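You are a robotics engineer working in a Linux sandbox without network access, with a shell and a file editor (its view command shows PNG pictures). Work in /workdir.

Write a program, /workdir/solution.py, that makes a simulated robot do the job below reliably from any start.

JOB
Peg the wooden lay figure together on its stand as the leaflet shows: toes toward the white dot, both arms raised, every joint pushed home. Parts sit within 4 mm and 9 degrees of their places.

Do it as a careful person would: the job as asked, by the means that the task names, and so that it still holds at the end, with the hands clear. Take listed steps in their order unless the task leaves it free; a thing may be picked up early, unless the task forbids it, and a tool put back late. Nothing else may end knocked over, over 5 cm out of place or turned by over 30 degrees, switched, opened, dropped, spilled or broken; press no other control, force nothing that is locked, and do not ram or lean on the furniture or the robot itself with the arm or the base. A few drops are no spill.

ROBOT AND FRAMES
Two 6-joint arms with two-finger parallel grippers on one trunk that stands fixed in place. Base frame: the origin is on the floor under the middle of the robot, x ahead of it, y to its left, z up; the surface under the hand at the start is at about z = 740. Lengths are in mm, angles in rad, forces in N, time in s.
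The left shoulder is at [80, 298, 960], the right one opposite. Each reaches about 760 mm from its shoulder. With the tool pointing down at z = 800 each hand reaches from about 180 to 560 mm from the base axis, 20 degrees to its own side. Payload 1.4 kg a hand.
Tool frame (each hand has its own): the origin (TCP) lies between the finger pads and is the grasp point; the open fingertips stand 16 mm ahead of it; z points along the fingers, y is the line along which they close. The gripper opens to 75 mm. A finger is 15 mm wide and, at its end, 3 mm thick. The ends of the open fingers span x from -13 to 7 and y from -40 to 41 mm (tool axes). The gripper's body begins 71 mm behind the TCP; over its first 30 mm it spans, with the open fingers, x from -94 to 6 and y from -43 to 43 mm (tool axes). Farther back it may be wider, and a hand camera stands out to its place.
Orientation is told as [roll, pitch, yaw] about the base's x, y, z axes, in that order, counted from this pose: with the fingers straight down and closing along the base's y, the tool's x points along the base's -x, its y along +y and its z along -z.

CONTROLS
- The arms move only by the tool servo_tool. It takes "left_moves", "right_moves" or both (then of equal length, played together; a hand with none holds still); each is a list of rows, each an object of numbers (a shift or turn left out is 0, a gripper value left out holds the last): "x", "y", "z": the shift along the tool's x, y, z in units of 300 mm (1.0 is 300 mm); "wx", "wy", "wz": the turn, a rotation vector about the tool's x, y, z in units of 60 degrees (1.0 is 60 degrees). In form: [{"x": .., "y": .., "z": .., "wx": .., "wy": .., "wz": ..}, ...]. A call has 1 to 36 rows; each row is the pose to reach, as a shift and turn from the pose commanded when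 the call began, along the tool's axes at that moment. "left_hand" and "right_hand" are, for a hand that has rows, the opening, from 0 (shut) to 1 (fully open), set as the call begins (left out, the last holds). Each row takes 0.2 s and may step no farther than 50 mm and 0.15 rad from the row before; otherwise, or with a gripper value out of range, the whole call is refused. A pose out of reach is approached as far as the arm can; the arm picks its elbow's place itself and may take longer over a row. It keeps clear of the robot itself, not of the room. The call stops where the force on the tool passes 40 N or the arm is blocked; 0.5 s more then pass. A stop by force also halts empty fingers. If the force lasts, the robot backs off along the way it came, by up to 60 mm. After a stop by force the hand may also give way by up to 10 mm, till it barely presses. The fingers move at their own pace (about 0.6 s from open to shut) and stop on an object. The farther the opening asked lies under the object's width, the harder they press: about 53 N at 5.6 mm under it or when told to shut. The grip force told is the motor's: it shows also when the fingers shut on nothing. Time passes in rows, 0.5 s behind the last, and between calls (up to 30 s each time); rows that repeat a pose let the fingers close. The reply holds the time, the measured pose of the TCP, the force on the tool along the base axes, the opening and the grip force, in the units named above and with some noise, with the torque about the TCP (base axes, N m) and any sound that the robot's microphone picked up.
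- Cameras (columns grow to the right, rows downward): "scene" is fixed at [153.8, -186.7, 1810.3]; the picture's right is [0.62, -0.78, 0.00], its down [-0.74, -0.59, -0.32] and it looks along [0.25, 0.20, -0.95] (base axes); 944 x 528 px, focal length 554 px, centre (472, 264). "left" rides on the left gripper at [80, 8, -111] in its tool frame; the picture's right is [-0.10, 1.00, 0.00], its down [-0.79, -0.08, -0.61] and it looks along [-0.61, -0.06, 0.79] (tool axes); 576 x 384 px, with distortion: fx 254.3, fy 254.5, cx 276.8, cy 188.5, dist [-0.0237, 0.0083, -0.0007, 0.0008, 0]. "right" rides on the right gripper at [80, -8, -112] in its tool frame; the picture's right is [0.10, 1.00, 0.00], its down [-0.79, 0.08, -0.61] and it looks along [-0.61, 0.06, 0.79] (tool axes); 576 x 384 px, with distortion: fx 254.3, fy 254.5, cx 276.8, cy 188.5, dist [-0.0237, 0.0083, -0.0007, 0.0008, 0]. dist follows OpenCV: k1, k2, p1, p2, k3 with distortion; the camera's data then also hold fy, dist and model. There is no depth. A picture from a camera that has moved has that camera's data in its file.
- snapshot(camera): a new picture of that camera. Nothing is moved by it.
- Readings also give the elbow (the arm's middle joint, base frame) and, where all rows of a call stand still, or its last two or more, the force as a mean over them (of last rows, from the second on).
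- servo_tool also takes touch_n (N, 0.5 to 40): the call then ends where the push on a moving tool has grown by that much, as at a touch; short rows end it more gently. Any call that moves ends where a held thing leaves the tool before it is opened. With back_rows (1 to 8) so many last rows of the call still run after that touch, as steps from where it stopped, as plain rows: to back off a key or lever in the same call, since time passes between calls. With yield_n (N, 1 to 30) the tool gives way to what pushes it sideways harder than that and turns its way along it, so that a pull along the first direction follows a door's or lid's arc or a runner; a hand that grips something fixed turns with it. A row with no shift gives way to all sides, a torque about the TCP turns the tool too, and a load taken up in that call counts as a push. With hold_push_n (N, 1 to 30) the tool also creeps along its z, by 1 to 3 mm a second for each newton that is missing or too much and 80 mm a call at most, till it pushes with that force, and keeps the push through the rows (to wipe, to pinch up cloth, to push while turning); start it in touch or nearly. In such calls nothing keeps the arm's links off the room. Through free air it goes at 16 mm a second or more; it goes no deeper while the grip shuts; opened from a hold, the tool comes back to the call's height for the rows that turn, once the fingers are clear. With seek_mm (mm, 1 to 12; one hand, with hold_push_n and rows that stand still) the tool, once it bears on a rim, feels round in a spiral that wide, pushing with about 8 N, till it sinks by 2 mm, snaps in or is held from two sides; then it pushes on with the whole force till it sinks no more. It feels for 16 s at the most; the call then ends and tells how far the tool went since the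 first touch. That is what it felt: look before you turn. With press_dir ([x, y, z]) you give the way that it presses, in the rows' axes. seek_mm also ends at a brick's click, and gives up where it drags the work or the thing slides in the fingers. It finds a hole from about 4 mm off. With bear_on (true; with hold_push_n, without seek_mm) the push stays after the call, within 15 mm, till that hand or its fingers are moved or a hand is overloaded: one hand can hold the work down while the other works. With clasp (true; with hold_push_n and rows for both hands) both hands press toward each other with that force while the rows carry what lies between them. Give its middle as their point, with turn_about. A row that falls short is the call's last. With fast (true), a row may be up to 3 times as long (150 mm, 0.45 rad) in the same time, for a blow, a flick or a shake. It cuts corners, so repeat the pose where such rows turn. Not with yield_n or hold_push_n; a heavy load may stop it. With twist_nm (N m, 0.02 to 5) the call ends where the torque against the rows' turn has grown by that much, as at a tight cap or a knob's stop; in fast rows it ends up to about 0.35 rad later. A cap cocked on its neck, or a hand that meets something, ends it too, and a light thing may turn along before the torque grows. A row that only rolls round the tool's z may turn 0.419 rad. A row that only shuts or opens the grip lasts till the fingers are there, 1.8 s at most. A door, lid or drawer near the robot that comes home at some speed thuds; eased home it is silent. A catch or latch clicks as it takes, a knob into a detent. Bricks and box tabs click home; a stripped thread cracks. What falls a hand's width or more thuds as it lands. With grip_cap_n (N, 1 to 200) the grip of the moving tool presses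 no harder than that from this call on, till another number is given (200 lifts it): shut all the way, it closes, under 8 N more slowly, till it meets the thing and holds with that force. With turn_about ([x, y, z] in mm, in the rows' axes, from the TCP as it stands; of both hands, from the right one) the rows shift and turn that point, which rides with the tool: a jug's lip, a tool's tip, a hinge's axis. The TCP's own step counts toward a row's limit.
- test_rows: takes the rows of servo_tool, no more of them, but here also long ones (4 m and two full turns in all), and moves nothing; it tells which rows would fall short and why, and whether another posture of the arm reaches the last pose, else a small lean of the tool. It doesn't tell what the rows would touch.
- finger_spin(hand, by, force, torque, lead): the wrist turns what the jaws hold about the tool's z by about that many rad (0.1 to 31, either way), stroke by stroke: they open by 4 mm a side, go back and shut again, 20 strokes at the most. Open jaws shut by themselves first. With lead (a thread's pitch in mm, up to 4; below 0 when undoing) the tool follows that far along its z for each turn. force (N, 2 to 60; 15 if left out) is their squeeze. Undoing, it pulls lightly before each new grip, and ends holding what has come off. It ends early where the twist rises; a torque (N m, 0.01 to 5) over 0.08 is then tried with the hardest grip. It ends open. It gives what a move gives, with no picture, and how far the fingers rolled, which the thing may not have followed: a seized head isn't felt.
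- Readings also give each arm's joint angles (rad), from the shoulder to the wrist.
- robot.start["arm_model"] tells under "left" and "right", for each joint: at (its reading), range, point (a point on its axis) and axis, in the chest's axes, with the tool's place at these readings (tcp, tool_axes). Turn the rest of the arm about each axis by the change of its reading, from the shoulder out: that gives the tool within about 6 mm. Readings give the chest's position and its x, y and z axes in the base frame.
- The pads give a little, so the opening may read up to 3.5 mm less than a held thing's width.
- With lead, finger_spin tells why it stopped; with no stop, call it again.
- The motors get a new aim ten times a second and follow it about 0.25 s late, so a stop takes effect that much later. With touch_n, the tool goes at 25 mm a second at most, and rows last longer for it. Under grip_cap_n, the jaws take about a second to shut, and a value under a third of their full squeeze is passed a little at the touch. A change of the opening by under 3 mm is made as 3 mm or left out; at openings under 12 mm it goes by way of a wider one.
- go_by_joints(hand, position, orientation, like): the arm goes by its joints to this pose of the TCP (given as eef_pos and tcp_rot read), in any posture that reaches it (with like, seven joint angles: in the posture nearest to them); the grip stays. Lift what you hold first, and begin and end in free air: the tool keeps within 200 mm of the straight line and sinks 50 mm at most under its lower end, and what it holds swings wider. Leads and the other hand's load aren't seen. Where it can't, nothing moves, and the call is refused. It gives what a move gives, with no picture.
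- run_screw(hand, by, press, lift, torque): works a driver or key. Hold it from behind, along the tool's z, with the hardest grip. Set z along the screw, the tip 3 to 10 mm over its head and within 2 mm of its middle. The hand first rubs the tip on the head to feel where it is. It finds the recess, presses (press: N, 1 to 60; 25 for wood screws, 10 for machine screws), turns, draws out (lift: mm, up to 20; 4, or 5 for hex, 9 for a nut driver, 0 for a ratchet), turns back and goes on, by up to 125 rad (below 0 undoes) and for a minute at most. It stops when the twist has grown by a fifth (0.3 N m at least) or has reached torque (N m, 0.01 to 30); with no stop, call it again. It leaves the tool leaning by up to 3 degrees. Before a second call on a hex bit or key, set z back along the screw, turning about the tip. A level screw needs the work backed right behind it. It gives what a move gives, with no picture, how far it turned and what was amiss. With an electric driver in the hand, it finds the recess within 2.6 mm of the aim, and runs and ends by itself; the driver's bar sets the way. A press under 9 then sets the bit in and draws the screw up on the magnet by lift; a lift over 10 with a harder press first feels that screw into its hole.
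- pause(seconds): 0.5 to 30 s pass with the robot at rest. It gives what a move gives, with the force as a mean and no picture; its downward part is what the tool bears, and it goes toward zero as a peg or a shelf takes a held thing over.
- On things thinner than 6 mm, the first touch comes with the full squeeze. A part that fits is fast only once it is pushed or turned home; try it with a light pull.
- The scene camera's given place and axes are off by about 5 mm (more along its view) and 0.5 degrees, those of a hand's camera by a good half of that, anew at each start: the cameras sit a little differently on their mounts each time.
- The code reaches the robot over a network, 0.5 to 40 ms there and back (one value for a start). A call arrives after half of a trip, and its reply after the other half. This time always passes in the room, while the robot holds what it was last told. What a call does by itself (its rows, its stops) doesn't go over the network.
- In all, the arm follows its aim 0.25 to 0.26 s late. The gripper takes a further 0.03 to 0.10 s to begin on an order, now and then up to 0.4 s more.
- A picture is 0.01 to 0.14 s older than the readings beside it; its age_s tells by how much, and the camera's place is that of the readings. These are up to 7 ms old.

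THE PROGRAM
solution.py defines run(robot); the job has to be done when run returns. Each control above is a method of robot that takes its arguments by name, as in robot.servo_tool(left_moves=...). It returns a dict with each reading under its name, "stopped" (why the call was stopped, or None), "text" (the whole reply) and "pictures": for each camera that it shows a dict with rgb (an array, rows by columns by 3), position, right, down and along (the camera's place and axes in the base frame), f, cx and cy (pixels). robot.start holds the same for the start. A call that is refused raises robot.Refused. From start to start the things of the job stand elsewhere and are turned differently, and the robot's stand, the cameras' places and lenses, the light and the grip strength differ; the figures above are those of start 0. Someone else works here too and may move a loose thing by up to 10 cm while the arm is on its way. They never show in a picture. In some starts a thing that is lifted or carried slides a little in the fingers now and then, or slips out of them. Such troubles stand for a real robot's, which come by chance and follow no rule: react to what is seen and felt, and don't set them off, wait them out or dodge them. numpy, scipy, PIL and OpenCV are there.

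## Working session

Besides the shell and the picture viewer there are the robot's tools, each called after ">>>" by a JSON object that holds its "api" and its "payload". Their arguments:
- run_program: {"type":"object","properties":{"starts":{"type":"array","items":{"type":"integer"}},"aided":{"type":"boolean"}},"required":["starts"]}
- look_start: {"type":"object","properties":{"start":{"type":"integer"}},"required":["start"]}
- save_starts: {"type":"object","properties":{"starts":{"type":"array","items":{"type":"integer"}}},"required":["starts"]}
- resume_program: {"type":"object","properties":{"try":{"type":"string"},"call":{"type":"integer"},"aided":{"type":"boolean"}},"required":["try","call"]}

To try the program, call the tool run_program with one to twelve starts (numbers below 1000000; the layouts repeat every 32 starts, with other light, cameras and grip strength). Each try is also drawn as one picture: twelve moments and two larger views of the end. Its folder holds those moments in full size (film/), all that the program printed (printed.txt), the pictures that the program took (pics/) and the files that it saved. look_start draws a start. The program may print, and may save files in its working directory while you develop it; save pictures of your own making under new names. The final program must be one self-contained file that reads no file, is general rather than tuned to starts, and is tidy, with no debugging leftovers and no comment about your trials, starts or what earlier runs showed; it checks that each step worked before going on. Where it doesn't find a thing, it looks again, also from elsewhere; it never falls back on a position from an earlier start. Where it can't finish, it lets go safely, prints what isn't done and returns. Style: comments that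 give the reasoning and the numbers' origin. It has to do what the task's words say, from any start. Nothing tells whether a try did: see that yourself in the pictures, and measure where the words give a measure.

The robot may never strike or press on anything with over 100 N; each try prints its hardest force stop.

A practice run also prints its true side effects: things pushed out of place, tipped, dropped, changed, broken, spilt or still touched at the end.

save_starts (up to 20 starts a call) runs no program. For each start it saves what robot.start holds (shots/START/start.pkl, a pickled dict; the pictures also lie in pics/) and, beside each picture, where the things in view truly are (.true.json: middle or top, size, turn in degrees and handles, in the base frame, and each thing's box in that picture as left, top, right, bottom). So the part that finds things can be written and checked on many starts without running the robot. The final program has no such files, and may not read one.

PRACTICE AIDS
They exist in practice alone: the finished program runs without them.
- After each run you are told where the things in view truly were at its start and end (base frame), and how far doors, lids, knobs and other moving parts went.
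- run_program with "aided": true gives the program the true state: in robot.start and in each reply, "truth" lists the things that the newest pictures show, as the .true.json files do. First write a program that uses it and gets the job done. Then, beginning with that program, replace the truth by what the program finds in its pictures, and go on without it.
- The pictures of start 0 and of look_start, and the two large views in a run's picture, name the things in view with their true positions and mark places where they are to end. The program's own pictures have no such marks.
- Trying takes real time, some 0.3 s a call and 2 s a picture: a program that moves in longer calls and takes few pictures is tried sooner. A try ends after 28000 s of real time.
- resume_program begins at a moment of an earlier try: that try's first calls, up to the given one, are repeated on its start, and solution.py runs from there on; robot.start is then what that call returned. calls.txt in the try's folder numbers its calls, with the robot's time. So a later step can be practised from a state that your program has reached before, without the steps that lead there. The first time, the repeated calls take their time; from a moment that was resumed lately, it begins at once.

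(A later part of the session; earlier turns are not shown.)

```bash
cd /workdir && cat src/s9_job.py src/s9z_run.py
```

```text
# ---------------------------------------------------------------------------------------------
# Handling parts: taking, passing, putting down and pegging on
# ---------------------------------------------------------------------------------------------

# How far (mm, degrees) a held part may be from where it is expected: after a long way, after a short one.
ARRIVED, NUDGED = np.array([2, 2, 2, 2.5, 2.5, 3]), np.array([1.5, 1.5, 1.5, 1, 1, 2])


def entry(step):
    """How far above its seat a part meets the rod or its peg."""
    return {PELVIS: 18., FOOT: 10., ARM: 13.}.get(STEPS[step][0], 12.)


class Handling(Bench):
    def slot(self, step):
        """A part's place, on what is seated so far."""
        _, below, place, angle = STEPS[step]
        base = self.stand.pose if below is None else self.seated[below].pose if below in self.seated else self.slot(below)
        return base @ shift(*place) @ turn(2, angle)

    def sight_part(self, hand, part, learn):
        """Finds a part anew in one picture, and with it the hand's own place."""
        view, part.spread = self.look(hand, learn=learn), AT_REST
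        refit(part, [view], self.loose + self.figure, keep_views=True)
        hand.adopt(view)

    def measure_hold(self, hand):
        """Finds the part in the fingers with the hand's own camera."""
        view, part = self.look(hand), hand.held
        view.cov = np.eye(6) * 1e-6
        part.pose, part.spread = hand.pose @ hand.hold, IN_GRIP
        refit(part, [view], self.figure)
        hand.hold = inv(hand.pose) @ part.pose

    def observe(self, part, spread, arrived=(), earlier=()):
        """Fits a part and the figure near it to a picture from each hand; some have only just arrived."""
        views = {hand: self.look(hand, learn=hand in arrived) for hand in self.hands}
        for view in views.values():
            view.cov = view.cov + np.diag([.5, .5, .5, .1, .1, .1]) ** 2
        holder = next((hand for hand in self.hands if hand.held is part), None)
        if holder:
            part.pose = holder.pose @ holder.hold
        part.spread = np.array(spread, float)
        near = [body for body in self.figure if body is not part and norm(body.centre - part.centre) < body.shape.radius + 130]
        fit([part] + near, [*views.values(), *earlier], self.loose + [body for body in self.figure if body not in near + [part]],
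            (8, 5, 3.5, 2.5, 1.5, 1.5) if arrived else (5, 3, 1.5, 1.5), keep_views=True)
        for hand, view in views.items():
            hand.adopt(view)
        if holder:
            holder.hold = inv(holder.pose) @ part.pose
        return views

    def drawn_back(self, hand, tool, distance):
        """The way to a part and from it: along the fingers while the other hand holds it, else slanting up."""
        return tool @ shift(z=-distance) if self.other(hand).held else backed(tool, distance)

    def grip(self, hand, part, leg):
        hand.move(self.drawn_back(hand, part.pose @ leg.grasp, 12))
        self.sight_part(hand, part, False)
        hand.move(part.pose @ leg.grasp, 6)
        hand.set_opening(0)
        # The pads give by up to 3.5 mm.
        if not max(leg.width - 4.5, 2) < hand.width < leg.width + 3:
            closed = hand.width
            self.let_go(hand, leg.opening)
            raise Trouble(f'the fingers closed to {closed} mm on the {part.shape.name}, not to {leg.width:.0f}')
        hand.held, hand.hold = part, inv(hand.pose) @ part.pose

    def let_go(self, hand, opening=None):
        hand.held = None
        hand.set_opening(min(opening or hand.width + 1.5 + NARROW, 75))
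        hand.move(self.drawn_back(hand, hand.pose, BACK), 10)

    def pick(self, part, leg):
        """Takes a part, unless a last look from close by shows that it has been moved."""
        hand, before = leg.hand, part.pose
        tool = hand.aim = part.pose @ leg.grasp
        self.make_room(hand, [tool, backed(tool, BACK), shift(z=LIFT) @ tool])
        self.travel(hand, hand.cal.solve(backed(tool, BACK)), leg.opening)
        self.sight_part(hand, part, True)
        moved = gap(before, part.pose)
        if part.support > THERE and (norm(moved[:3]) > 6 or norm(moved[3:]) > 12):
            return False
        self.loose.remove(part)
        self.last_seen = [part.centre]
        if part.support <= THERE:
            hand.failed.append(tool)
            return False
        self.grip(hand, part, leg)
        hand.move(shift(z=LIFT) @ hand.pose)
        self.measure_hold(hand)
        return True

    def put_down(self, hand, pose):
        part = hand.held
        tool = hand.aim = pose @ inv(hand.hold)
        self.make_room(hand, [tool, backed(tool, BACK), shift(z=LIFT) @ tool])
        self.travel(hand, hand.cal.solve(shift(z=LIFT) @ tool))
        self.measure_hold(hand)
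        hand.move(shift(z=6) @ pose @ inv(hand.hold))
        hand.slide(pose @ inv(hand.hold))
        part.pose = pose
        self.last_seen = [part.centre]
        self.let_go(hand)
        self.sight_part(hand, part, False)
        if part.support > THERE and any(abs(rest[2, :3] - pose[2, :3]).max() < 0.01 for rest in part.shape.rests):
            self.loose.append(part)

    def lay_aside(self, hand):
        """Lets a part go 3 mm above a free spot, however it may then come to lie."""
        points = np.r_[jaw_points(hand.width), carry(hand.hold, hand.held.shape.corners)]
        space = self.space(hand, alone=True)
        for spot, pitch in itertools.product(free_spots(space.balls, hand.held.shape.radius), (0, .4, .8)):
            tool = shift(*spot) @ tool_axes(heading_to(hand, np.r_[spot, 0]), pitch)
            tools = np.array([shift(z=z - carry(tool, points)[:, 2].min()) @ tool for z in (3, LIFT)])
            joints = hand.cal.solve(tools)
            if slack(joints).min() > 0.08 and space.clearance(joints, hand.width + NARROW, hand.load).min() > 1:
                with contextlib.suppress(NoWay):
                    self.make_room(hand, tools)
                    self.travel(hand, joints[1])
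                    hand.move(tools[0], 5)
                    self.last_seen = [tools[0, :3, 3]]
                    return self.let_go(hand)
        raise Trouble(f'the {hand.held.shape.name} can be put down nowhere')

    def hand_over(self, leg):
        giver, taker, part = leg.hand, leg.relay.hand, leg.hand.held
        taker.aim = leg.relay.pose @ leg.relay.grasp
        self.make_room(giver, [leg.pose @ inv(giver.hold)])
        self.travel(giver, giver.cal.solve(leg.pose @ inv(giver.hold)))
        self.travel(taker, taker.cal.solve(leg.pose @ leg.relay.grasp @ shift(z=-BACK)), leg.relay.opening)
        self.observe(part, 1.5 * ARRIVED, self.hands)
        taker.move(part.pose @ leg.relay.grasp @ shift(z=-28))
        self.observe(part, NUDGED)
        if part.support < THERE:
            taker.move(taker.pose @ shift(z=28 - BACK))
            raise Trouble(f'the {part.shape.name} does not show in the {giver.name} hand')
        self.grip(taker, part, leg.relay)
        self.let_go(giver)
        self.measure_hold(taker)

    def telling(self, view, part, joint):
        """How much a picture tells about a joint: it takes outline points on both sides of it."""
        near = [body for body in self.figure if norm(body.centre - joint) < body.shape.radius + 30]
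        seen = [carry(body.pose, visible_outline(view, body, [part] + self.figure + self.loose)[0]) for body in [part] + near]
        above, *below = [(norm(points - joint) < 45).sum() for points in seen]
        return 1 / (1 / (above + .1) + 1 / (sum(below) + .1))

    def post(self, hand, tools, joint, eye):
        """A posture from which the other hand's camera sees a joint across the line of sight from eye."""
        watcher, part = self.other(hand), Body(hand.held.shape, tools[0] @ hand.hold)
        space = self.space(watcher, alone=True)
        space.balls = np.concatenate([space.balls] + [hand.bulk(q) + [0, 0, 0, 5] for q in hand.cal.solve(tools)])
        swing, dip, distance = grid(np.arange(-70, 71, 10), (-10, 0, 10, 20, 30, 42, 54), (190, 225, 265, 310, 360)).T
        heading = heading_to(watcher, joint) + swing * DEG
        poses = sight(watcher, joint, distance, heading, dip * DEG, 15 * DEG)
        joints = watcher.cal.solve(poses)
        known = unit((joint - eye)[:2])
        across = abs(np.cos(heading) * known[1] - np.sin(heading) * known[0])
        merits = (across + .1) * np.cos(dip * DEG) / distance / (1 + 0.1 * norm(joints - watcher.joints))
        order = np.argsort(-merits)
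        order = order[slack(joints[order]) > 0.08]
        order = order[space.clearance(joints[order], 75) > 16][:30]
        if not len(order):
            raise NoWay(f'the {watcher.name} camera finds no place to watch from')
        view = copy.copy(watcher.lens)
        view.own_jaws = [Body(jaw_shape(75, False), inv(watcher.cal.mount))]
        view.other_jaws = [Body(jaw_shape(round(hand.width), True), tools[0])]

        def worth(k):
            view.pose = poses[k] @ watcher.cal.mount
            return merits[k] * np.sqrt(self.telling(view, part, joint))

        return joints[max(order, key=worth)]

    def seat(self, hand, step, pose):
        """Lowers the held part onto its peg. Both cameras guide it, since the socket only catches
        the peg within about 1.5 mm and the loose figure gives way to a part that has missed."""
        part, watcher, top = hand.held, self.other(hand), entry(step)
        twist, joint = turn(2, gap(self.slot(step), pose)[5] * DEG), self.slot(step)[:3, 3] + top * UP

        def tool(z, slot=None):
            return (self.slot(step) if slot is None else slot) @ shift(z=z) @ twist @ inv(hand.hold)

        def error():
            return gap(self.slot(step), part.pose @ inv(twist))

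        def line_up(second_look):
            """Hovers over the peg until the pictures show the part in line with it."""
            for k in range(5):
                hand.creep(shift(*short) @ tool(top + 4), way)
                views = self.observe(part, NUDGED)
                # One camera alone can't tell how far the peg is; then it looks from two places.
                if k == 0 and (second_look or self.telling(views[hand], part, joint) < 8):
                    with contextlib.suppress(NoWay):
                        self.travel(watcher, self.post(hand, tools, joint, views[watcher].pose[:3, 3]), 75)
                        self.observe(part, ARRIVED, [watcher], [views[watcher]])
                miss = error()
                if norm(miss[:2] - (short @ self.slot(step)[:3, :3])[:2]) < 1 and norm(miss[3:5]) < 1.5 and \
                        (abs(miss[5]) < 2.5 or not part.shape.period):
                    break

        def thread(slot):
            """Goes 5 mm down the peg, and tells whether the part has come along."""
            resting, lean = [body.pose for body in self.figure], short
            for _ in range(3 if rigid else 1):
                hand.slide(shift(*lean) @ tool(top - 5, slot))
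                self.observe(part, NUDGED)
                miss = error()
                if miss[2] < top - 2.7:
                    break
                off = slot[:3, :2] @ miss[:2]
                lean = lean - off * min(1.3, 3 / norm(off))
            for body, rest in zip(self.figure, resting):
                body.pose = rest
            return miss[2] < top - 2.7

        # Legs and arms come in from the outside, away from the rod and the head.
        aside = shift(*10 * unit(joint[:2]) * (10 < norm(joint[:2]) < 50))
        tools = np.array([tool(top + 4), tool(0), aside @ tool(top + 14), backed(tool(0), BACK)])
        hand.aim = tools[1]
        post = self.post(hand, tools, joint, (tools[0] @ hand.cal.mount)[:3, 3])
        self.make_room(hand, tools)
        self.travel(hand, hand.cal.solve(tools[2]))
        self.travel(watcher, post, 75)
        self.observe(part, ARRIVED, self.hands)
        way = np.where(SIDEWAYS, np.where(hand.reading[6:] < 0, -1, 1), np.sign(np.subtract(*hand.cal.solve(tools[1::-1]))))
        # A part that is held up slips outward, and it jams on the near side of the chamfer. So it aims short.
        rigid = STEPS[step][1] is None
        short = np.r_[-(0.9 if rigid else 0.5) * hand.skid(joint), 0]
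        for attempt in range(6):
            line_up(attempt in (2, 4))
            slot = self.slot(step)
            if thread(slot):
                break
            hand.slide(tool(top + 7), 4)
        else:
            raise Trouble(f'the {part.shape.name} does not find its peg')
        hand.slide(tool(0, slot))
        part.pose, self.seated[step] = slot, part
        self.let_go(hand)
        self.observe(part, (1, 1, 2, 1.5, 1.5, 3))
        if not self.is_home(step):
            raise Trouble(f'the {part.shape.name} does not show in its place')

    def is_home(self, step):
        """Whether a part, as last fitted, sits well inside the 4 mm and 9 degrees that are allowed."""
        part = self.seated[step]
        miss, part.spread = gap(self.slot(step), part.pose), WOBBLE
        if part.shape.period < np.pi:
            # Its own turn tells nothing, or too little; what goes on top follows the figure's.
            part.pose, part.spread, miss[5] = part.pose @ turn(2, -miss[5] * DEG), WOBBLE * [1, 1, 1, 1, 1, .01], 0
        return part.support > THERE and norm(miss[:3]) < 2.7 and norm(miss[3:]) < 7


# ---------------------------------------------------------------------------------------------
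# The job
# ---------------------------------------------------------------------------------------------

class Job(Handling):
    def __init__(self, robot):
        super().__init__(robot)
        # Whether the figure has to be looked over, and the parts that were weighed for fetching early.
        self.in_doubt, self.weighed = False, []

    def open_steps(self):
        """The steps that the leaflet asks for next: one, or two of a pair."""
        left = [step for step in range(len(STEPS)) if step not in self.seated]
        return [step for step in left if STEPS[step][0] is STEPS[left[0]][0]]

    def planner(self, part, steps, without=()):
        return Planner([self.space(hand, [part, *without], True) for hand in self.hands], part,
                       [Body(part.shape, self.slot(step)) for step in steps])

    def way_aside(self, part):
        planner = self.planner(part, [])
        chain = planner.aside()[1]
        return chain and planner.leg(*chain, True)

    def early(self):
        """A part so close behind the stand that the figure would bar the way to it, and its way out."""
        for part in self.loose:
            if part.centre[0] > 0 and norm(part.centre[:2]) < 230 and self.weighed.count(part) < 2:
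                last = max(step for step in range(len(STEPS)) if STEPS[step][0] is part.shape)
                figure = [Body(STEPS[step][0], self.slot(step)).balls for step in range(last)]
                spaces = [self.space(hand, [part], True) for hand in self.hands]
                for space in spaces:
                    space.balls = np.concatenate([space.balls] + figure)
                self.weighed.append(part)
                if Planner(spaces, part, []).ease() > 8 and (leg := self.way_aside(part)):
                    return part, leg, []
                self.weighed.append(part)
        return None

    def choose(self):
        """The part to take next, the first leg of its way, and its step; no step if it is only in the way."""
        steps = self.open_steps()
        parts = [part for part in self.loose if part.shape is STEPS[steps[0]][0]]
        # One that rests on the figure without being home comes first.
        parts = [part for part in parts if any(norm(part.pose[:3, 3] - self.slot(step)[:3, 3]) < 25 for step in steps)] or parts
        planners = [self.planner(part, steps) for part in parts]
        direct = {(planner, k): planner.direct([seat]) for planner in planners for k, seat in enumerate(planner.seats)}

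        def burden(option):
            """Of a pair, the other part should still get to the other seat."""
            rest = [cost for (planner, k), (cost, _) in direct.items() if planner is not option[0] and k != option[1]]
            return direct[option][0] + 0.7 * min(rest + [12])

        planner, k = min(direct, key=burden)
        cost, chain = direct[planner, k]
        if cost > 2 * STOPOVER:
            for other in planners:
                found = other.indirect((cost, chain))
                if found[0] < cost:
                    (cost, chain), planner = found, other
        if chain:
            return planner.part, planner.leg(*chain[:2], True), [steps[planner.seats.index(chain[-1])]]
        for part in parts:
            for neighbour in sorted(self.loose, key=lambda body: norm(body.centre - part.centre))[1:4]:
                if self.planner(part, [], [neighbour]).ease() < np.inf and (leg := self.way_aside(neighbour)):
                    return neighbour, leg, []
        # They may not lie quite as they seemed to, so they are looked for anew.
        self.loose = [part for part in self.loose if part not in parts]
        self.last_seen = [part.centre for part in parts]
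        raise NoWay(f'no grasp gets the {parts[0].shape.name} to its place')

    def bring(self, part, steps):
        """Takes a held part to the seat of one of the steps, or else puts it down. Its way is planned
        anew from how it has come to lie in the fingers."""
        for passes in range(3):
            planner = self.planner(part, steps if passes < 2 else [])
            cost, chain = planner.direct()
            if planner.seats and cost > 2 * STOPOVER:
                cost, chain = planner.indirect((cost, chain))
            chain = chain or planner.aside()[1]
            if chain is None:
                return self.lay_aside(planner.holder)
            leg = planner.leg(*chain[:2], True)
            if leg.relay:
                self.hand_over(leg)
            elif chain[1] in planner.seats:
                self.seat(leg.hand, steps[planner.seats.index(chain[1])], leg.pose)
                self.in_doubt |= not self.open_steps()
                return
            else:
                return self.put_down(leg.hand, leg.pose)

    def review(self):
        """Looks the figure over. A part that a second, closer look also shows out of its place
        counts as loose again, unless another one rests on it."""
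        top = max(body.centre[2] for body in self.figure)
        views = [view for z in np.arange(top - 50, 0, -170) for view in self.inspect(z * UP, 3, (230, 270, 310), (5, 20, 35))]
        fit(self.figure, views, self.loose, keep_views=True)
        for step in sorted(self.seated, reverse=True):
            part = self.seated[step]
            if self.is_home(step) or any(STEPS[above][1] == step or STEPS[above][0] is PELVIS and part.shape is THIGH
                                         for above in self.seated):
                continue
            close = self.inspect(part.centre, 3, (170, 210, 250), (0, 15, 30, 45))
            fit([body for body in self.figure if body is not part], close, self.loose + [part], keep_views=True)
            part.spread = np.array([2, 2, 4, 4, 4, 8.])
            refit(part, close + views, self.figure + self.loose)
            if not self.is_home(step):
                del self.seated[step]
                self.loose += [part] * int(part.support > THERE)
                self.last_seen.append(part.centre)
                self.spilt = True
        self.in_doubt = False

    def advance(self):
        """Does the one thing that is due next."""
        held = [hand.held for hand in self.hands if hand.held]
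        if held:
            self.bring(held[0], [step for step in self.open_steps() if STEPS[step][0] is held[0].shape])
        elif self.in_doubt:
            self.review()
        elif self.missing:
            self.search()
        else:
            part, leg, steps = self.early() or self.choose()
            if self.pick(part, leg):
                self.bring(part, steps)

    def recover(self, trouble):
        """Notes what has gone wrong where, and gets the hands out of tight places."""
        for hand in self.hands:
            if hand.held and hand.width < 2:
                self.last_seen, hand.held, self.spilt = [hand.pose[:3, 3]], None, True
            elif hand.aim is not None and not isinstance(trouble, Slipped):
                hand.failed.append(hand.aim)
            if not isinstance(trouble, NoWay):
                self.in_doubt |= bool(self.seated) and norm(hand.pose[:2, 3]) < 200
        for hand in self.hands:
            if self.space(hand).clearance(hand.joints[None], hand.width, hand.load)[0] < 8:
                with contextlib.suppress(Trouble):
                    hand.move(shift(z=22) @ hand.pose if hand.held else self.drawn_back(hand, hand.pose, 35), 6)

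    def assemble(self):
        """A smooth run takes some 25 rounds and no setback; the limits keep a hopeless one from going on."""
        self.get_bearings()
        setbacks = collections.Counter()
        for _ in range(100):
            if not self.open_steps() and not self.in_doubt:
                return
            try:
                self.advance()
            except Trouble as trouble:
                print(f'Setback: {trouble}.')
                self.recover(trouble)
                setbacks[len(self.seated)] += 1
                if setbacks[len(self.seated)] > 8:
                    return
            for hand in self.hands:
                hand.aim = None

    def finish(self):
        """Puts down what is still held, takes the hands clear and says how things stand."""
        for hand in self.hands:
            if hand.held:
                with contextlib.suppress(Trouble):
                    self.lay_aside(hand)
        for hand in self.hands:
            with contextlib.suppress(Trouble):
                self.park(hand)
        undone = [STEPS[step][0].name for step in range(len(STEPS)) if step not in self.seated or not self.is_home(step)]
        print('Not done, or not seen to be home: ' + ', '.join(undone) + '.' if undone else 'The figure is complete.')


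def run(robot):
    job = Job(robot)
    try:
        job.assemble()
    except Trouble as trouble:
        print(f'Giving up: {trouble}.')
    job.finish()
```

```bash
cd /workdir && cat src/s3_calib.py src/s5s_search.py
```

```text
# ---------------------------------------------------------------------------------------------
# Calibration: where each hand and its camera truly are
# ---------------------------------------------------------------------------------------------

# The board as measured in pictures: a 760 x 320 mat, 11 mm thick, with its pins' middles 3.3 mm up.
MAT_LOW, MAT_HIGH, TABLE_Z = np.array([-220., -380.]), np.array([100., 380.]), -11.
PINS = np.array([(x, y, 3.3) for x, ys in ((45, (300,)), (50, (210, 140, -140, -210, -280)),
                                           (-50, (290, 140, -140, -230)), (-145, (140, -140)),
                                           (-155, (290, 220, 45, -50, -250))) for y in ys])

# The edges of the left hand's open fingers in its tool frame (the right hand mirrors them), each
# run with the finger on the same side. They are the mean of many camera mountings.
FINGER_EDGES = [np.array(edge) for edge in (
    [(6, -57.8, -42.7), (6, -55.5, -37.1), (6, -52.9, -31.0), (6, -50.1, -24.4), (6, -47.1, -17.1),
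     (6, -44.1, -8.6), (6, -42.2, 2.3), (6, -39.9, 14.6)],
    [(3.1, -37.5, 16.5), (-7.2, -37.5, 14.8), (-13.8, -37.5, 7.5), (-19.9, -37.5, -0.2),
     (-25.3, -37.5, -8.2), (-30.5, -37.5, -15.9), (-35.4, -37.5, -23.3), (-40.1, -37.5, -30.5)],
    [(-30.6, 37.5, -21.8), (-26.4, 37.5, -14.8), (-22.2, 37.5, -7.4), (-17.7, 37.5, 0.2),
     (-12.0, 37.5, 7.0), (-6.0, 37.5, 13.8), (3.9, 37.5, 14.4)],
    [(6, 40.2, 14.8), (6, 43.1, -0.4), (6, 45.6, -13.0), (6, 49.5, -22.3), (6, 52.9, -30.5),
     (6, 56.0, -37.8), (6, 58.7, -44.3), (6, 60.5, -50.8), (6, 60.7, -57.3)])]


def peak_offset(strength, offsets):
    """Where along each row the strength peaks, by a parabola through the top three, and how high."""
    k = np.clip(strength.argmax(1), 1, len(offsets) - 2)
    a, b, c = (strength[np.arange(len(k)), k + i] for i in (-1, 0, 1))
    step = np.clip(0.5 * (a - c) / np.minimum(a - 2 * b + c, -1e-9), -1, 1)
    return offsets[k] + step * (offsets[1] - offsets[0]), b


def fit_mount(view, side):
    """How far (6-vector in the tool frame) the camera sits off its mount, from the open fingers."""
    points = np.concatenate(FINGER_EDGES) * [1, side, 1]
    ahead = points + 0.01 * np.concatenate([np.gradient(e, axis=0) for e in FINGER_EDGES]) * [1, side, 1]
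    grey = view.smooth.mean(2)

    def edges(x):
        camera = motion(x) @ nominal_mount(side)
        uv = view.project(points, camera)
        along = unit(view.project(ahead, camera) - uv)
        flow = np.stack([view.project(points, motion(x + d) @ nominal_mount(side)) - uv for d in np.eye(6)], -1)
        return uv, side * np.c_[along[:, 1], -along[:, 0]], flow

    uv, normal, flow = edges(np.zeros(6))
    shifts = grid(*[np.arange(-10, 10.1)] * 3)
    moved = uv + np.einsum('nij,gj->gni', flow[..., :3], shifts)
    out, on = sample(grey, moved + 2 * normal), sample(grey, moved - 2 * normal)
    contrast = np.clip((out - on) / (out + on + 10), -.3, .3).mean(1) - 2e-4 * (shifts ** 2).sum(1)
    x = np.r_[shifts[contrast.argmax()], 0, 0, 0]
    prior = 1 / np.array([3, 3, 3, .3, .3, .3]) ** 2
    offsets = np.arange(-3, 3.01, .5)
    for _ in range(5):
        uv, normal, flow = edges(x)
        profile = sample(grey, uv[:, None] + offsets[:, None] * normal[:, None])
        miss, strength = peak_offset(profile[:, 2:] - profile[:, :-2], offsets[1:-1])
        weight = (strength > 5) / (0.3 ** 2 + miss ** 2)
        J = np.einsum('ni,nij->nj', normal, flow)
        x = x + np.linalg.solve(J.T * weight @ J + np.diag(prior), J.T @ (weight * miss) - prior * x)
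    return x if np.mean((strength > 5) & (abs(miss) < .6)) > .6 else None


def pin_blobs(view):
    """The middles of small warm spots with nothing but mat around them."""
    warm = view.warmth
    around = cv2.medianBlur(np.clip(warm * 400 + 128, 0, 255).astype(np.uint8), 31)
    rise = warm - (around.astype(np.float32) - 128) / 400
    count, _, boxes, middles = cv2.connectedComponentsWithStats((rise > 0.055).astype(np.uint8))
    depths = view.local(view.on_level(middles, PINS[0, 2]))[:, 2]
    found = []
    for (x, y, w, h, area), depth in zip(boxes[1:], depths[1:]):
        width = np.sqrt(4 * area / np.pi) * depth / view.focal[0]
        if area < 4 or not 4 < width < 13 or max(w, h) > 2.2 * min(w, h) or \
                not view.inside(np.array([(x, y), (x + w, y + h)]), 3).all():
            continue
        box = np.s_[y - 3:y + h + 3, x - 3:x + w + 3]
        rim = np.ones((h + 6, w + 6), bool)
        rim[1:-1, 1:-1] = False
        light = view.smooth[box].sum(2)[rim]
        top = rise[box].max()
        if top < 0.09 or np.percentile(warm[box][rim], 90) > warm[box].max() - 0.1 or \
                np.median(warm[box][rim]) > 0.02 or light.min() < 0.35 * np.median(light):
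            continue
        weight = np.clip(rise[box] / top - 0.25, 0, 0.5)
        rows, columns = np.mgrid[box]
        found.append(np.array([(weight * columns).sum(), (weight * rows).sum()]) / weight.sum())
    return np.array(found).reshape(-1, 2)


def pose_from_points(view, points, uv, start, noise):
    """The camera pose that fits known points and the view's own pose, with the points' evidence.

    Evidence is (pose, H, b): a step d from that pose costs d'Hd - 2b'd."""
    pose, prior = start, np.linalg.inv(view.cov)
    for _ in range(6):
        local = view.local(points, pose)
        miss = uv - view.pixels(local)
        weight = np.repeat(1 / (noise ** 2 + 0.25 * (miss ** 2).sum(1)), 2)
        J = view.own_flow(local).reshape(-1, 6)
        H, b = J.T * weight @ J, J.T @ (weight * miss.ravel())
        evidence = (pose, H, b)
        pose = pose @ motion(np.linalg.solve(H + prior, b + prior @ gap(pose, view.pose)))
    return pose, evidence


def match_pins(view, least):
    """The pins' evidence on the camera's pose, or None where fewer than least of them agree."""
    blobs = pin_blobs(view)
    if len(blobs) < least:
        return None
    seen = view.on_level(blobs, PINS[0, 2]) @ [1, 1j, 0]
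    pins = PINS @ [1, 1j, 0]
    # Each pair of spots, taken for each pair of pins, gives a turn, a scale and a shift on the mat.
    i, j = np.triu_indices(len(seen), 1)
    k, m = np.nonzero(1 - np.eye(len(pins)))
    factor = (pins[k] - pins[m]) / (seen[i] - seen[j])[:, None]
    a, b = np.nonzero((abs(np.log(abs(factor))) < 0.2) & (abs(np.angle(factor)) < 0.5))
    mapped = (seen - seen[i[a], None]) * factor[a, b, None] + pins[k[b], None]
    reach = 10 + 4 * np.sqrt(np.trace(view.cov[:3, :3])) + 25 * np.sqrt(np.trace(view.cov[3:, 3:]))
    mapped = np.concatenate([seen[None], mapped[np.median(abs(mapped - seen), 1) < reach]])
    distance = abs(mapped[..., None] - pins)
    votes = np.exp(-(distance.min(2) / 10) ** 2).sum(1)
    best, most, tried = None, least - 1, set()
    for guess in np.argsort(-votes)[:40]:
        which, close = distance[guess].argmin(1), distance[guess].min(1) < 14
        key = tuple(np.where(close, which, -1))
        if key in tried or len(tried) > 5:
            continue
        tried.add(key)
        pose = view.pose
        for tolerance in (5, 2.5, 1.2):
            if close.sum() < least:
                break
            pose, evidence = pose_from_points(view, PINS[which[close]], blobs[close], pose, 0.25)
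            miss, which = cKDTree(view.project(PINS, pose)).query(blobs)
            close = miss < tolerance
        else:
            step = gap(view.pose, pose)
            if close.sum() > most and step @ np.linalg.solve(view.cov, step) < 60:
                best, most = evidence, close.sum()
    return best


class Calibration:
    """Turns an arm's readings into true poses in the board frame, fitted to all its pictures so far.

    The 28 numbers (mm and degrees): the root's pose, an offset for each joint, the sag of four
    joints per N m, the play of each joint, and a last correction at the tool. A reading is the six
    motor angles and, for each joint, the side (-1 to 1) of its play that the motor leans on."""

    # The board may stand anywhere before the robot; the rest follows the robot's description.
    MEAN = np.r_[np.zeros(12), 0, 0, .5, .5, .15, .02, .02, .05, .12, .12, np.zeros(6)]
    SPREAD = np.r_[150, 150, 6, .7, .7, 12, 1, 2, 2, 2.5, 2.5, 2.5, .12, .15, .7, .7,
                   .08, .04, .04, .06, .08, .08, 1.5, 1.5, 1.5, .3, .3, .3]
    # What no model explains from one picture to the next, per joint in degrees.
    SCATTER = np.array([.12, .05, .05, .08, .13, .13])

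    def __init__(self, side):
        self.side = side
        self.first_root = shift(60 - 520, 300 * side - 50, 960 - 751)
        self.x, self.cov = self.MEAN.copy(), np.diag(self.SPREAD ** 2)
        self.mount = nominal_mount(side)
        self.mount_fits, self.evidence = [], []

    @property
    def play(self):
        return np.maximum(self.x[16:22], 0.02) * DEG

    @property
    def root(self):
        return self.first_root @ motion(self.x[:6])

    def bend(self, q, x=None):
        """True joint angles less the motors', play aside."""
        x = self.x if x is None else x
        return (x[6:12] + np.r_[0, x[12:16], 0] * weight_torque(q)) * DEG

    def joints(self, reading, x=None):
        x = self.x if x is None else x
        q, lean = reading[..., :6], reading[..., 6:]
        return q + self.bend(q, x) - x[16:22] * DEG * lean

    def tool(self, joints, x=None):
        x = self.x if x is None else x
        return self.first_root @ motion(x[:6]) @ forward(joints) @ motion(x[22:])

    def solve(self, tool):
        """The true joint angles that put the tool there."""
        return backward(inv(self.root) @ tool @ inv(motion(self.x[22:])))

    def cameras(self, readings):
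        """The camera poses, their change with the 28 numbers, and their scatter."""
        joints = self.joints(readings)
        poses = self.tool(joints) @ self.mount
        slopes = [gap(poses, self.tool(self.joints(readings, x), x) @ self.mount)
                  for x in self.x + 0.01 * np.eye(len(self.x))]
        wobble = np.stack([gap(poses, self.tool(joints + d) @ self.mount) for d in np.diag(self.SCATTER * DEG)], -1)
        scatter = wobble @ np.swapaxes(wobble, -1, -2) + np.diag(np.r_[[.2] * 3, [.03] * 3] ** 2)
        return poses, np.stack(slopes, -1) / 0.01, scatter

    def place(self, view):
        poses, slopes, scatter = self.cameras(view.reading[None])
        view.pose, view.cov = poses[0], slopes[0] @ self.cov @ slopes[0].T + scatter[0]

    def learn_mount(self, view):
        fit = fit_mount(view, self.side)
        if fit is not None:
            self.mount_fits.append(fit)
            self.mount = motion(np.median(self.mount_fits, 0)) @ nominal_mount(self.side)

    def learn(self, reading, evidence):
        self.evidence.append((reading,) + evidence)
        readings, poses, H, b = map(np.array, zip(*self.evidence))
        prior = 1 / self.SPREAD ** 2
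        for _ in range(6):
            model, J, scatter = self.cameras(readings)
            soften = np.linalg.inv(np.eye(6) + H @ scatter)
            weight = soften @ H
            pull = (soften @ (b[..., None] - H @ gap(poses, model)[..., None]))[..., 0]
            # A picture that the rest contradict counts less; the newest one has not been fitted yet.
            surprise = np.einsum('ni,nij,nj->n', pull, np.linalg.pinv(weight, 1e-7, hermitian=True), pull)
            trust = 1 / (1 + surprise / max(15, np.median(surprise)))
            if len(trust) < 6:
                trust[:] = 1
            information = np.einsum('n,nik,nij,njl->kl', trust, J, weight, J, optimize=True) + np.diag(prior)
            step = np.linalg.solve(information, np.einsum('n,nik,ni->k', trust, J, pull) - prior * (self.x - self.MEAN))
            self.x = self.x + step
            if abs(step).max() < 0.05:
                break
        self.cov = np.linalg.inv(information)


def apply_evidence(view, evidence):
    """Moves the view to the pose that its evidence and its present pose agree on."""
    pose, H, b = evidence
    prior = np.linalg.inv(view.cov)
    view.cov = np.linalg.inv(H + prior)
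    view.pose = pose @ motion(view.cov @ (b + prior @ gap(pose, view.pose)))


# ---------------------------------------------------------------------------------------------
# Searching for parts: likely spots on the ground, then every shape and pose at each spot
# ---------------------------------------------------------------------------------------------

# Outlines are stored for 400 directions of sight (10 degrees apart), edges for 16 directions.
SIGHTS = Rotation.from_euler('yz', np.c_[np.arccos(np.linspace(-.9975, .9975, 400)), np.arange(400) * 2.39996]).as_matrix()
EDGE_WAYS = np.c_[np.cos(np.arange(16) * np.pi / 8), np.sin(np.arange(16) * np.pi / 8)]
# What an outline point scores where the picture can't tell.
UNSEEN = 0.3
# The share of an outline that lies on edges is 0.6 to 0.95 for a part that is there, else under 0.4.
THERE = 0.5
# The leaflet is an A3 sheet that leans back; the middle of its lower edge lies near this place.
LEAFLET = shift(123, -240, TABLE_Z) @ turn(1, 30 * DEG)


def off_mat(points):
    """How far the points lie outside the mat's edge; below zero they lie on it."""
    return box_distance(points[..., :2], MAT_LOW, MAT_HIGH)


def ground(points):
    """The height of the stand's top, the mat or the table under the points."""
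    return np.where(norm(points[..., :2]) < 56, 20, np.where(off_mat(points) < 0, 0, TABLE_Z))


def cover(view, bodies):
    """Marks the pixels that the grippers and these bodies take; the search passes over them."""
    mask = np.zeros(view.rgb.shape[:2], np.uint8)
    for body in view.screens + [body for body in bodies if view.shows(body.centre, body.shape.radius)]:
        for local in (view.local(carry(body.pose, piece.corners)) for piece in body.shape.pieces):
            if (local[:, 2] > 15).sum() > 2:
                uv = np.clip(view.pixels(local[local[:, 2] > 15]), -3000, 3000)
                cv2.fillConvexPoly(mask, cv2.convexHull(uv.round().astype(np.int32)), 1)
    view.covered = cv2.dilate(mask, np.ones((3, 3), np.uint8)) > 0
    view.cache.pop('edges', None)


def edge_maps(view):
    """For each outward direction: how well (0 to 255) a pixel does as the outline of something wooden."""
    if 'edges' not in view.cache:
        image, warm = view.smooth, view.warmth
        gain = np.sqrt(80 / (image.mean(2, keepdims=True) + 10))
        dx, dy = (cv2.Sobel(image, cv2.CV_32F, *order, scale=1 / 8) * gain for order in ((1, 0), (0, 1)))
        dx, dy = (np.dstack([d.mean(2), 2 * (d - d.mean(2, keepdims=True))]) for d in (dx, dy))
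        xx, xy, yy = (dx * dx).sum(2), (dx * dy).sum(2), (dy * dy).sum(2)
        strength = np.clip((np.sqrt(xx + yy) - 2) / 6, 0, 1) / (xx + yy + 1e-3) ** 5
        maps = []
        for c, s in EDGE_WAYS.astype(np.float32):
            inner, outer = (np.roll(warm, (round(k * s), round(k * c)), (0, 1)) for k in (2, -2))
            wooden = np.clip(inner / 0.06, 0, 1) * np.clip((inner - outer + 0.12) / 0.06, 0, 1)
            edges = (255 * wooden * strength * (c * c * xx + 2 * c * s * xy + s * s * yy) ** 5).astype(np.uint8)
            wide = cv2.dilate(edges, np.ones((3, 3), np.uint8))
            maps.append(np.pad(np.where(view.covered, np.uint8(255 * UNSEEN), cv2.blur(wide, (3, 3))), 1,
                               constant_values=255 * UNSEEN))
        view.cache['edges'] = np.array(maps)
    return view.cache['edges']


@functools.cache
def template(shape, k):
    """32 points of the shape's outline and their normals, as seen along one of the SIGHTS."""
    right, down, along = SIGHTS[k].T
    view = View(dict(rgb=np.zeros((400, 400, 0)), f=600, cx=200, cy=200, right=right, down=down, along=along,
                     position=shape.centre - 250 * along))
    points, normals, _ = visible_outline(view, Body(shape, np.eye(4)), [], 4)
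    return np.c_[points, normals @ [right, down]][np.linspace(0, len(points) - 1, 32).round().astype(int)]


def scores(shape, poses, shifts, views):
    """How well (0 to 1) the outline lies on edges, for each pose moved by each shift."""
    found = []
    for view in views:
        local = inv(view.pose) @ poses
        centres = carry(local, shape.centre[None])[:, 0]
        sights = (np.einsum('nji,nj->ni', local[:, :3, :3], centres) @ SIGHTS[:, :, 2].T).argmax(1)
        outlines = np.array([template(shape, k) for k in sights])
        points = carry(local, outlines[..., :3])
        uv = view.pixels(points)
        normals = view.pixels(points + outlines[..., 3:] @ np.swapaxes(local[:, :3, :3], 1, 2)) - uv
        ways = np.round(np.arctan2(normals[..., 1], normals[..., 0]) * 8 / np.pi).astype(int) % 16
        # The maps have a frame of one pixel, which stands for all that lies outside the picture.
        flow = np.dstack([view.flow(points.reshape(-1, 3)) @ view.pose[:3, :3].T, uv.reshape(-1, 2) + 1.5])
        moves = np.c_[shifts, np.ones(len(shifts))].T.astype(np.float32)
        u, v = (np.clip(flow[:, i].astype(np.float32) @ moves, 0, view.size[i] + 1).astype(np.int32) for i in (0, 1))
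        maps = edge_maps(view)
        hits = maps.take((ways.reshape(-1, 1).astype(np.int32) * maps.shape[1] + v) * maps.shape[2] + u)
        found.append(hits.reshape(len(poses), 32, -1).sum(1, np.uint16) / (32 * 255))
    # Another part may hide this one in some pictures.
    return np.sort(found, 0)[len(found) // 4:].mean(0)


def best_of(shape, poses, shifts, views):
    table = scores(shape, poses, shifts, views)
    k, j = np.unravel_index(table.argmax(), table.shape)
    return table[k, j], shift(*shifts[j]) @ poses[k]


def scatter_search(body, views):
    """Tries random poses within the body's spread, ever closer to the best: a wider catch than fit() has."""
    random = np.random.default_rng(0)
    for scale in (1, 0.5, 0.25):
        turns, shifts = (random.normal(size=(count, 6)) * body.spread * scale for count in (120, 100))
        turns[0] = turns[:, :3] = shifts[0] = 0
        poses = shift(*body.centre) @ motion(turns) @ shift(*-body.centre) @ body.pose
        body.pose = best_of(body.shape, poses, shifts[:, :3], views)[1]


def refit(body, views, others, keep_views=False):
    """Fits a body; where that fails, once more from the best pose within twice its spread."""
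    before, wide = body.pose, Body(body.shape, body.pose, 2 * body.spread)
    fit([body], views, others)
    if body.support < 0.65:
        scatter_search(wide, views)
        wide.spread = body.spread
        fit([wide], views, [other for other in others if other is not body])
        if wide.support > body.support + 0.1:
            body.pose = wide.pose
    fit([body], views, others, (2.5, 1.5), keep_views)
    if not body.shape.period:
        body.pose = body.pose @ turn(2, -gap(before, body.pose)[5] * DEG)


def find_leaflet(views):
    """The leaflet's pose, by the step from white to not white along its lower and side edges."""
    rim = np.array([(0, y, 0, 0, 0, 1) for y in range(-195, 196, 30)] +
                   [(0, s * 210, z, 0, -s, 0) for z in range(10, 130, 15) for s in (1, -1)])
    points = np.r_[rim[:, :3] + 3 * rim[:, 3:], rim[:, :3] - 3 * rim[:, 3:]]
    whites = [np.where(view.covered, np.nan, np.log(view.smooth.min(2) + 10)) for view in views]
    best = np.zeros(3)
    for steps in ((6, 8, 2.5), (1.5, 1, .5)):
        options = best + grid(range(-4, 5), range(-14, 15), range(-3, 4)) * steps
        poses = placed(turn(2, options[:, 2] * DEG), LEAFLET[:3, 3] + options * [1, 1, 0]) @ placed(LEAFLET, 0)
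        contrast = 0
        for view, white in zip(views, whites):
            uv = view.project(carry(poses, points))
            inner, outer = np.split(np.where(view.inside(uv), sample(white, uv), np.nan), 2, 1)
            contrast = contrast + np.nansum(np.clip(inner - outer, -.5, .5), 1)
        best = options[contrast.argmax()]
    return poses[contrast.argmax()]


def leaflet_box(pose, front=4, side=4):
    """The room that the leaflet and its prop take, with a margin: a frame and two corners in it."""
    return inv(pose), np.array([-front, -210 - side, -10]), np.array([150, 210 + side, 300 + front])


def likely_spots(views):
    """Places, 3 mm apart, where the ground looks unlike its surroundings in most pictures."""
    xs, ys = np.arange(-290, 271, 3.), np.arange(-520, 521, 3.)
    plane = grid(xs, ys, [0.]).reshape(len(xs), len(ys), 3)
    plane[..., 2] = ground(plane)
    edge, odd = off_mat(plane), []

    def blur(values, where, mm):
        return cv2.GaussianBlur(values * where, (0, 0), mm / 3) / (cv2.GaussianBlur(where * 1., (0, 0), mm / 3) + 1e-3)

    for view in views:
        eye, uv = view.pose[:3, 3], view.project(plane)
        seen = view.inside(uv, 2) & (view.local(plane)[..., 2] > 30) & (norm(plane - eye) < 520)
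        seen &= sample(cv2.dilate(view.covered.astype(np.uint8), np.ones((5, 5), np.uint8)), uv) == 0
        table = seen & (edge > 3) & (off_mat(eye + (plane - eye) * eye[2] / (eye[2] - TABLE_Z)) > 3)
        # On the mat a part shows by its colour, on the table by its shading, which the grain lacks.
        light = np.log(sample(view.smooth, uv).mean(2) + 10)
        unlike = np.where(table, abs(light - blur(light, table, 14)) / 0.2, (sample(view.warmth, uv) + 0.02) / 0.15)
        odd.append(np.where(seen, blur(np.clip(unlike, 0, 1), table | seen & (edge < -3), 5), np.inf))
    count = np.isfinite(odd).sum(0)
    odd = np.take_along_axis(np.sort(odd, 0), count[None] // 3, 0)[0]
    return plane[cv2.dilate(((count > 1) & (odd > 0.25)).astype(np.uint8), np.ones((5, 5), np.uint8)) > 0]


@functools.cache
def resting_poses(shape, lying):
    """The ways of standing, or else of lying, on level ground, with yaws so close that no end is 3.5 mm off."""
    poses = []
    for rest in shape.rests[1:] if lying else shape.rests[:1]:
        period = 2 * np.pi if rest[2, 2] < 0.9 else shape.period
        count = int(np.ceil(period * shape.radius / 7)) or 1
        poses.append(turn(2, np.arange(count) * period / count) @ rest)
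    return np.concatenate(poses)


def nearest_views(views, point, count):
    """The closest pictures that show a point."""
    near = [view for view in views if view.shows(point, -12) and not view.covered[tuple(view.project(point)[::-1].astype(int))]]
    return sorted(near, key=lambda view: norm(view.pose[:3, 3] - point))[:count]


def guesses(shapes, spots, views, fallen):
    """For each shape, stance and 36 mm square of spots, the best pose there as (score, body)."""
    squares = np.unique(spots[:, :2] // 36, axis=0, return_inverse=True)[1].ravel()
    for square in np.unique(squares):
        some = spots[squares == square]
        middle = some.mean(0)
        near = nearest_views(views, middle + 15 * UP, 5)
        for shape, lying in itertools.product(shapes if len(near) > 1 else (), range(1 + fallen)):
            poses = resting_poses(shape, lying)
            stances = [(poses, some, (2, 2, .6, 1, 1, 6), 0.03 * lying)]
            # A wide part on the mat's edge leans by about 17 degrees, with its outer end on the table.
            brink = some[(off_mat(some) > -3) & (off_mat(some) < shape.radius)]
            if fallen and len(brink) and shape.radius > 26:
                outward = np.r_[middle[:2] - np.clip(middle[:2], MAT_LOW + 60, MAT_HIGH - 60), 0]
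                outward = np.sign(outward) * (abs(outward) == abs(outward).max())
                stances.append((motion(np.r_[0, 0, 0, 17 * np.cross(UP, outward)]) @ poses,
                                np.c_[brink[:, :2], -np.tan(17 * DEG) * off_mat(brink)], (3, 3, 2, 6, 6, 8), 0.03 * lying + 0.05))
            for poses, places, spread, doubt in stances:
                score, pose = best_of(shape, shift(*middle) @ poses, places - middle, near)
                if score > 0.33:
                    yield score - doubt, Body(shape, pose, spread, doubt)


def overlap(a, b):
    return norm(a.centre - b.centre) < a.shape.radius + b.shape.radius and \
        (cdist(a.balls[:, :3], b.balls[:, :3]) < a.balls[:, 3:] + b.balls[:, 3] - 5).any()


def find_parts(wanted, views, known, spots, fallen, enough):
    """Looks for the wanted shapes (as often as each is listed) at the spots that known bodies leave free.

    The best guesses are fitted in turn. One with enough support is taken at once unless a rival at
    its place explains more; the others are returned as well, the best first."""
    wanted, found, doubtful = list(wanted), [], []
    for view in views:
        cover(view, [body for body in known if body.shape is not STAND])
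    low = np.concatenate([body.balls[body.balls[:, 2] < 50] for body in known])
    spots = spots[(cdist(spots[:, :2], low[:, :2]) > low[:, 3]).all(1)]
    queue = sorted(guesses(list(dict.fromkeys(wanted)), spots, views, fallen), key=lambda guess: -guess[0])

    def possible(body):
        return body.shape in wanted and not any(overlap(body, other) for other in known + found)

    for _ in range(12 + 2 * len(wanted)):
        queue = [guess for guess in queue if possible(guess[1])]
        if not queue:
            break
        rivals = [guess for guess in queue if guess[0] > 0.75 * queue[0][0] and
                  norm(guess[1].centre - queue[0][1].centre) < 25][:3 + fallen]
        queue = [guess for guess in queue if guess not in rivals]
        for _, body in rivals:
            near = nearest_views(views, body.centre, 6)
            if near:
                scatter_search(body, near)
                fit([body], near, known + found, (3.5, 2.5, 1.5, 1.5))
        best = max((body for _, body in rivals), key=merit)
        if best.support > enough and possible(best):
            found.append(best)
            wanted.remove(best.shape)
        else:
            doubtful.append(best)
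    return found, sorted(filter(possible, doubtful), key=merit, reverse=True)


def merit(body):
    return (body.support - body.doubt - 0.4) * np.sqrt(body.points)
```

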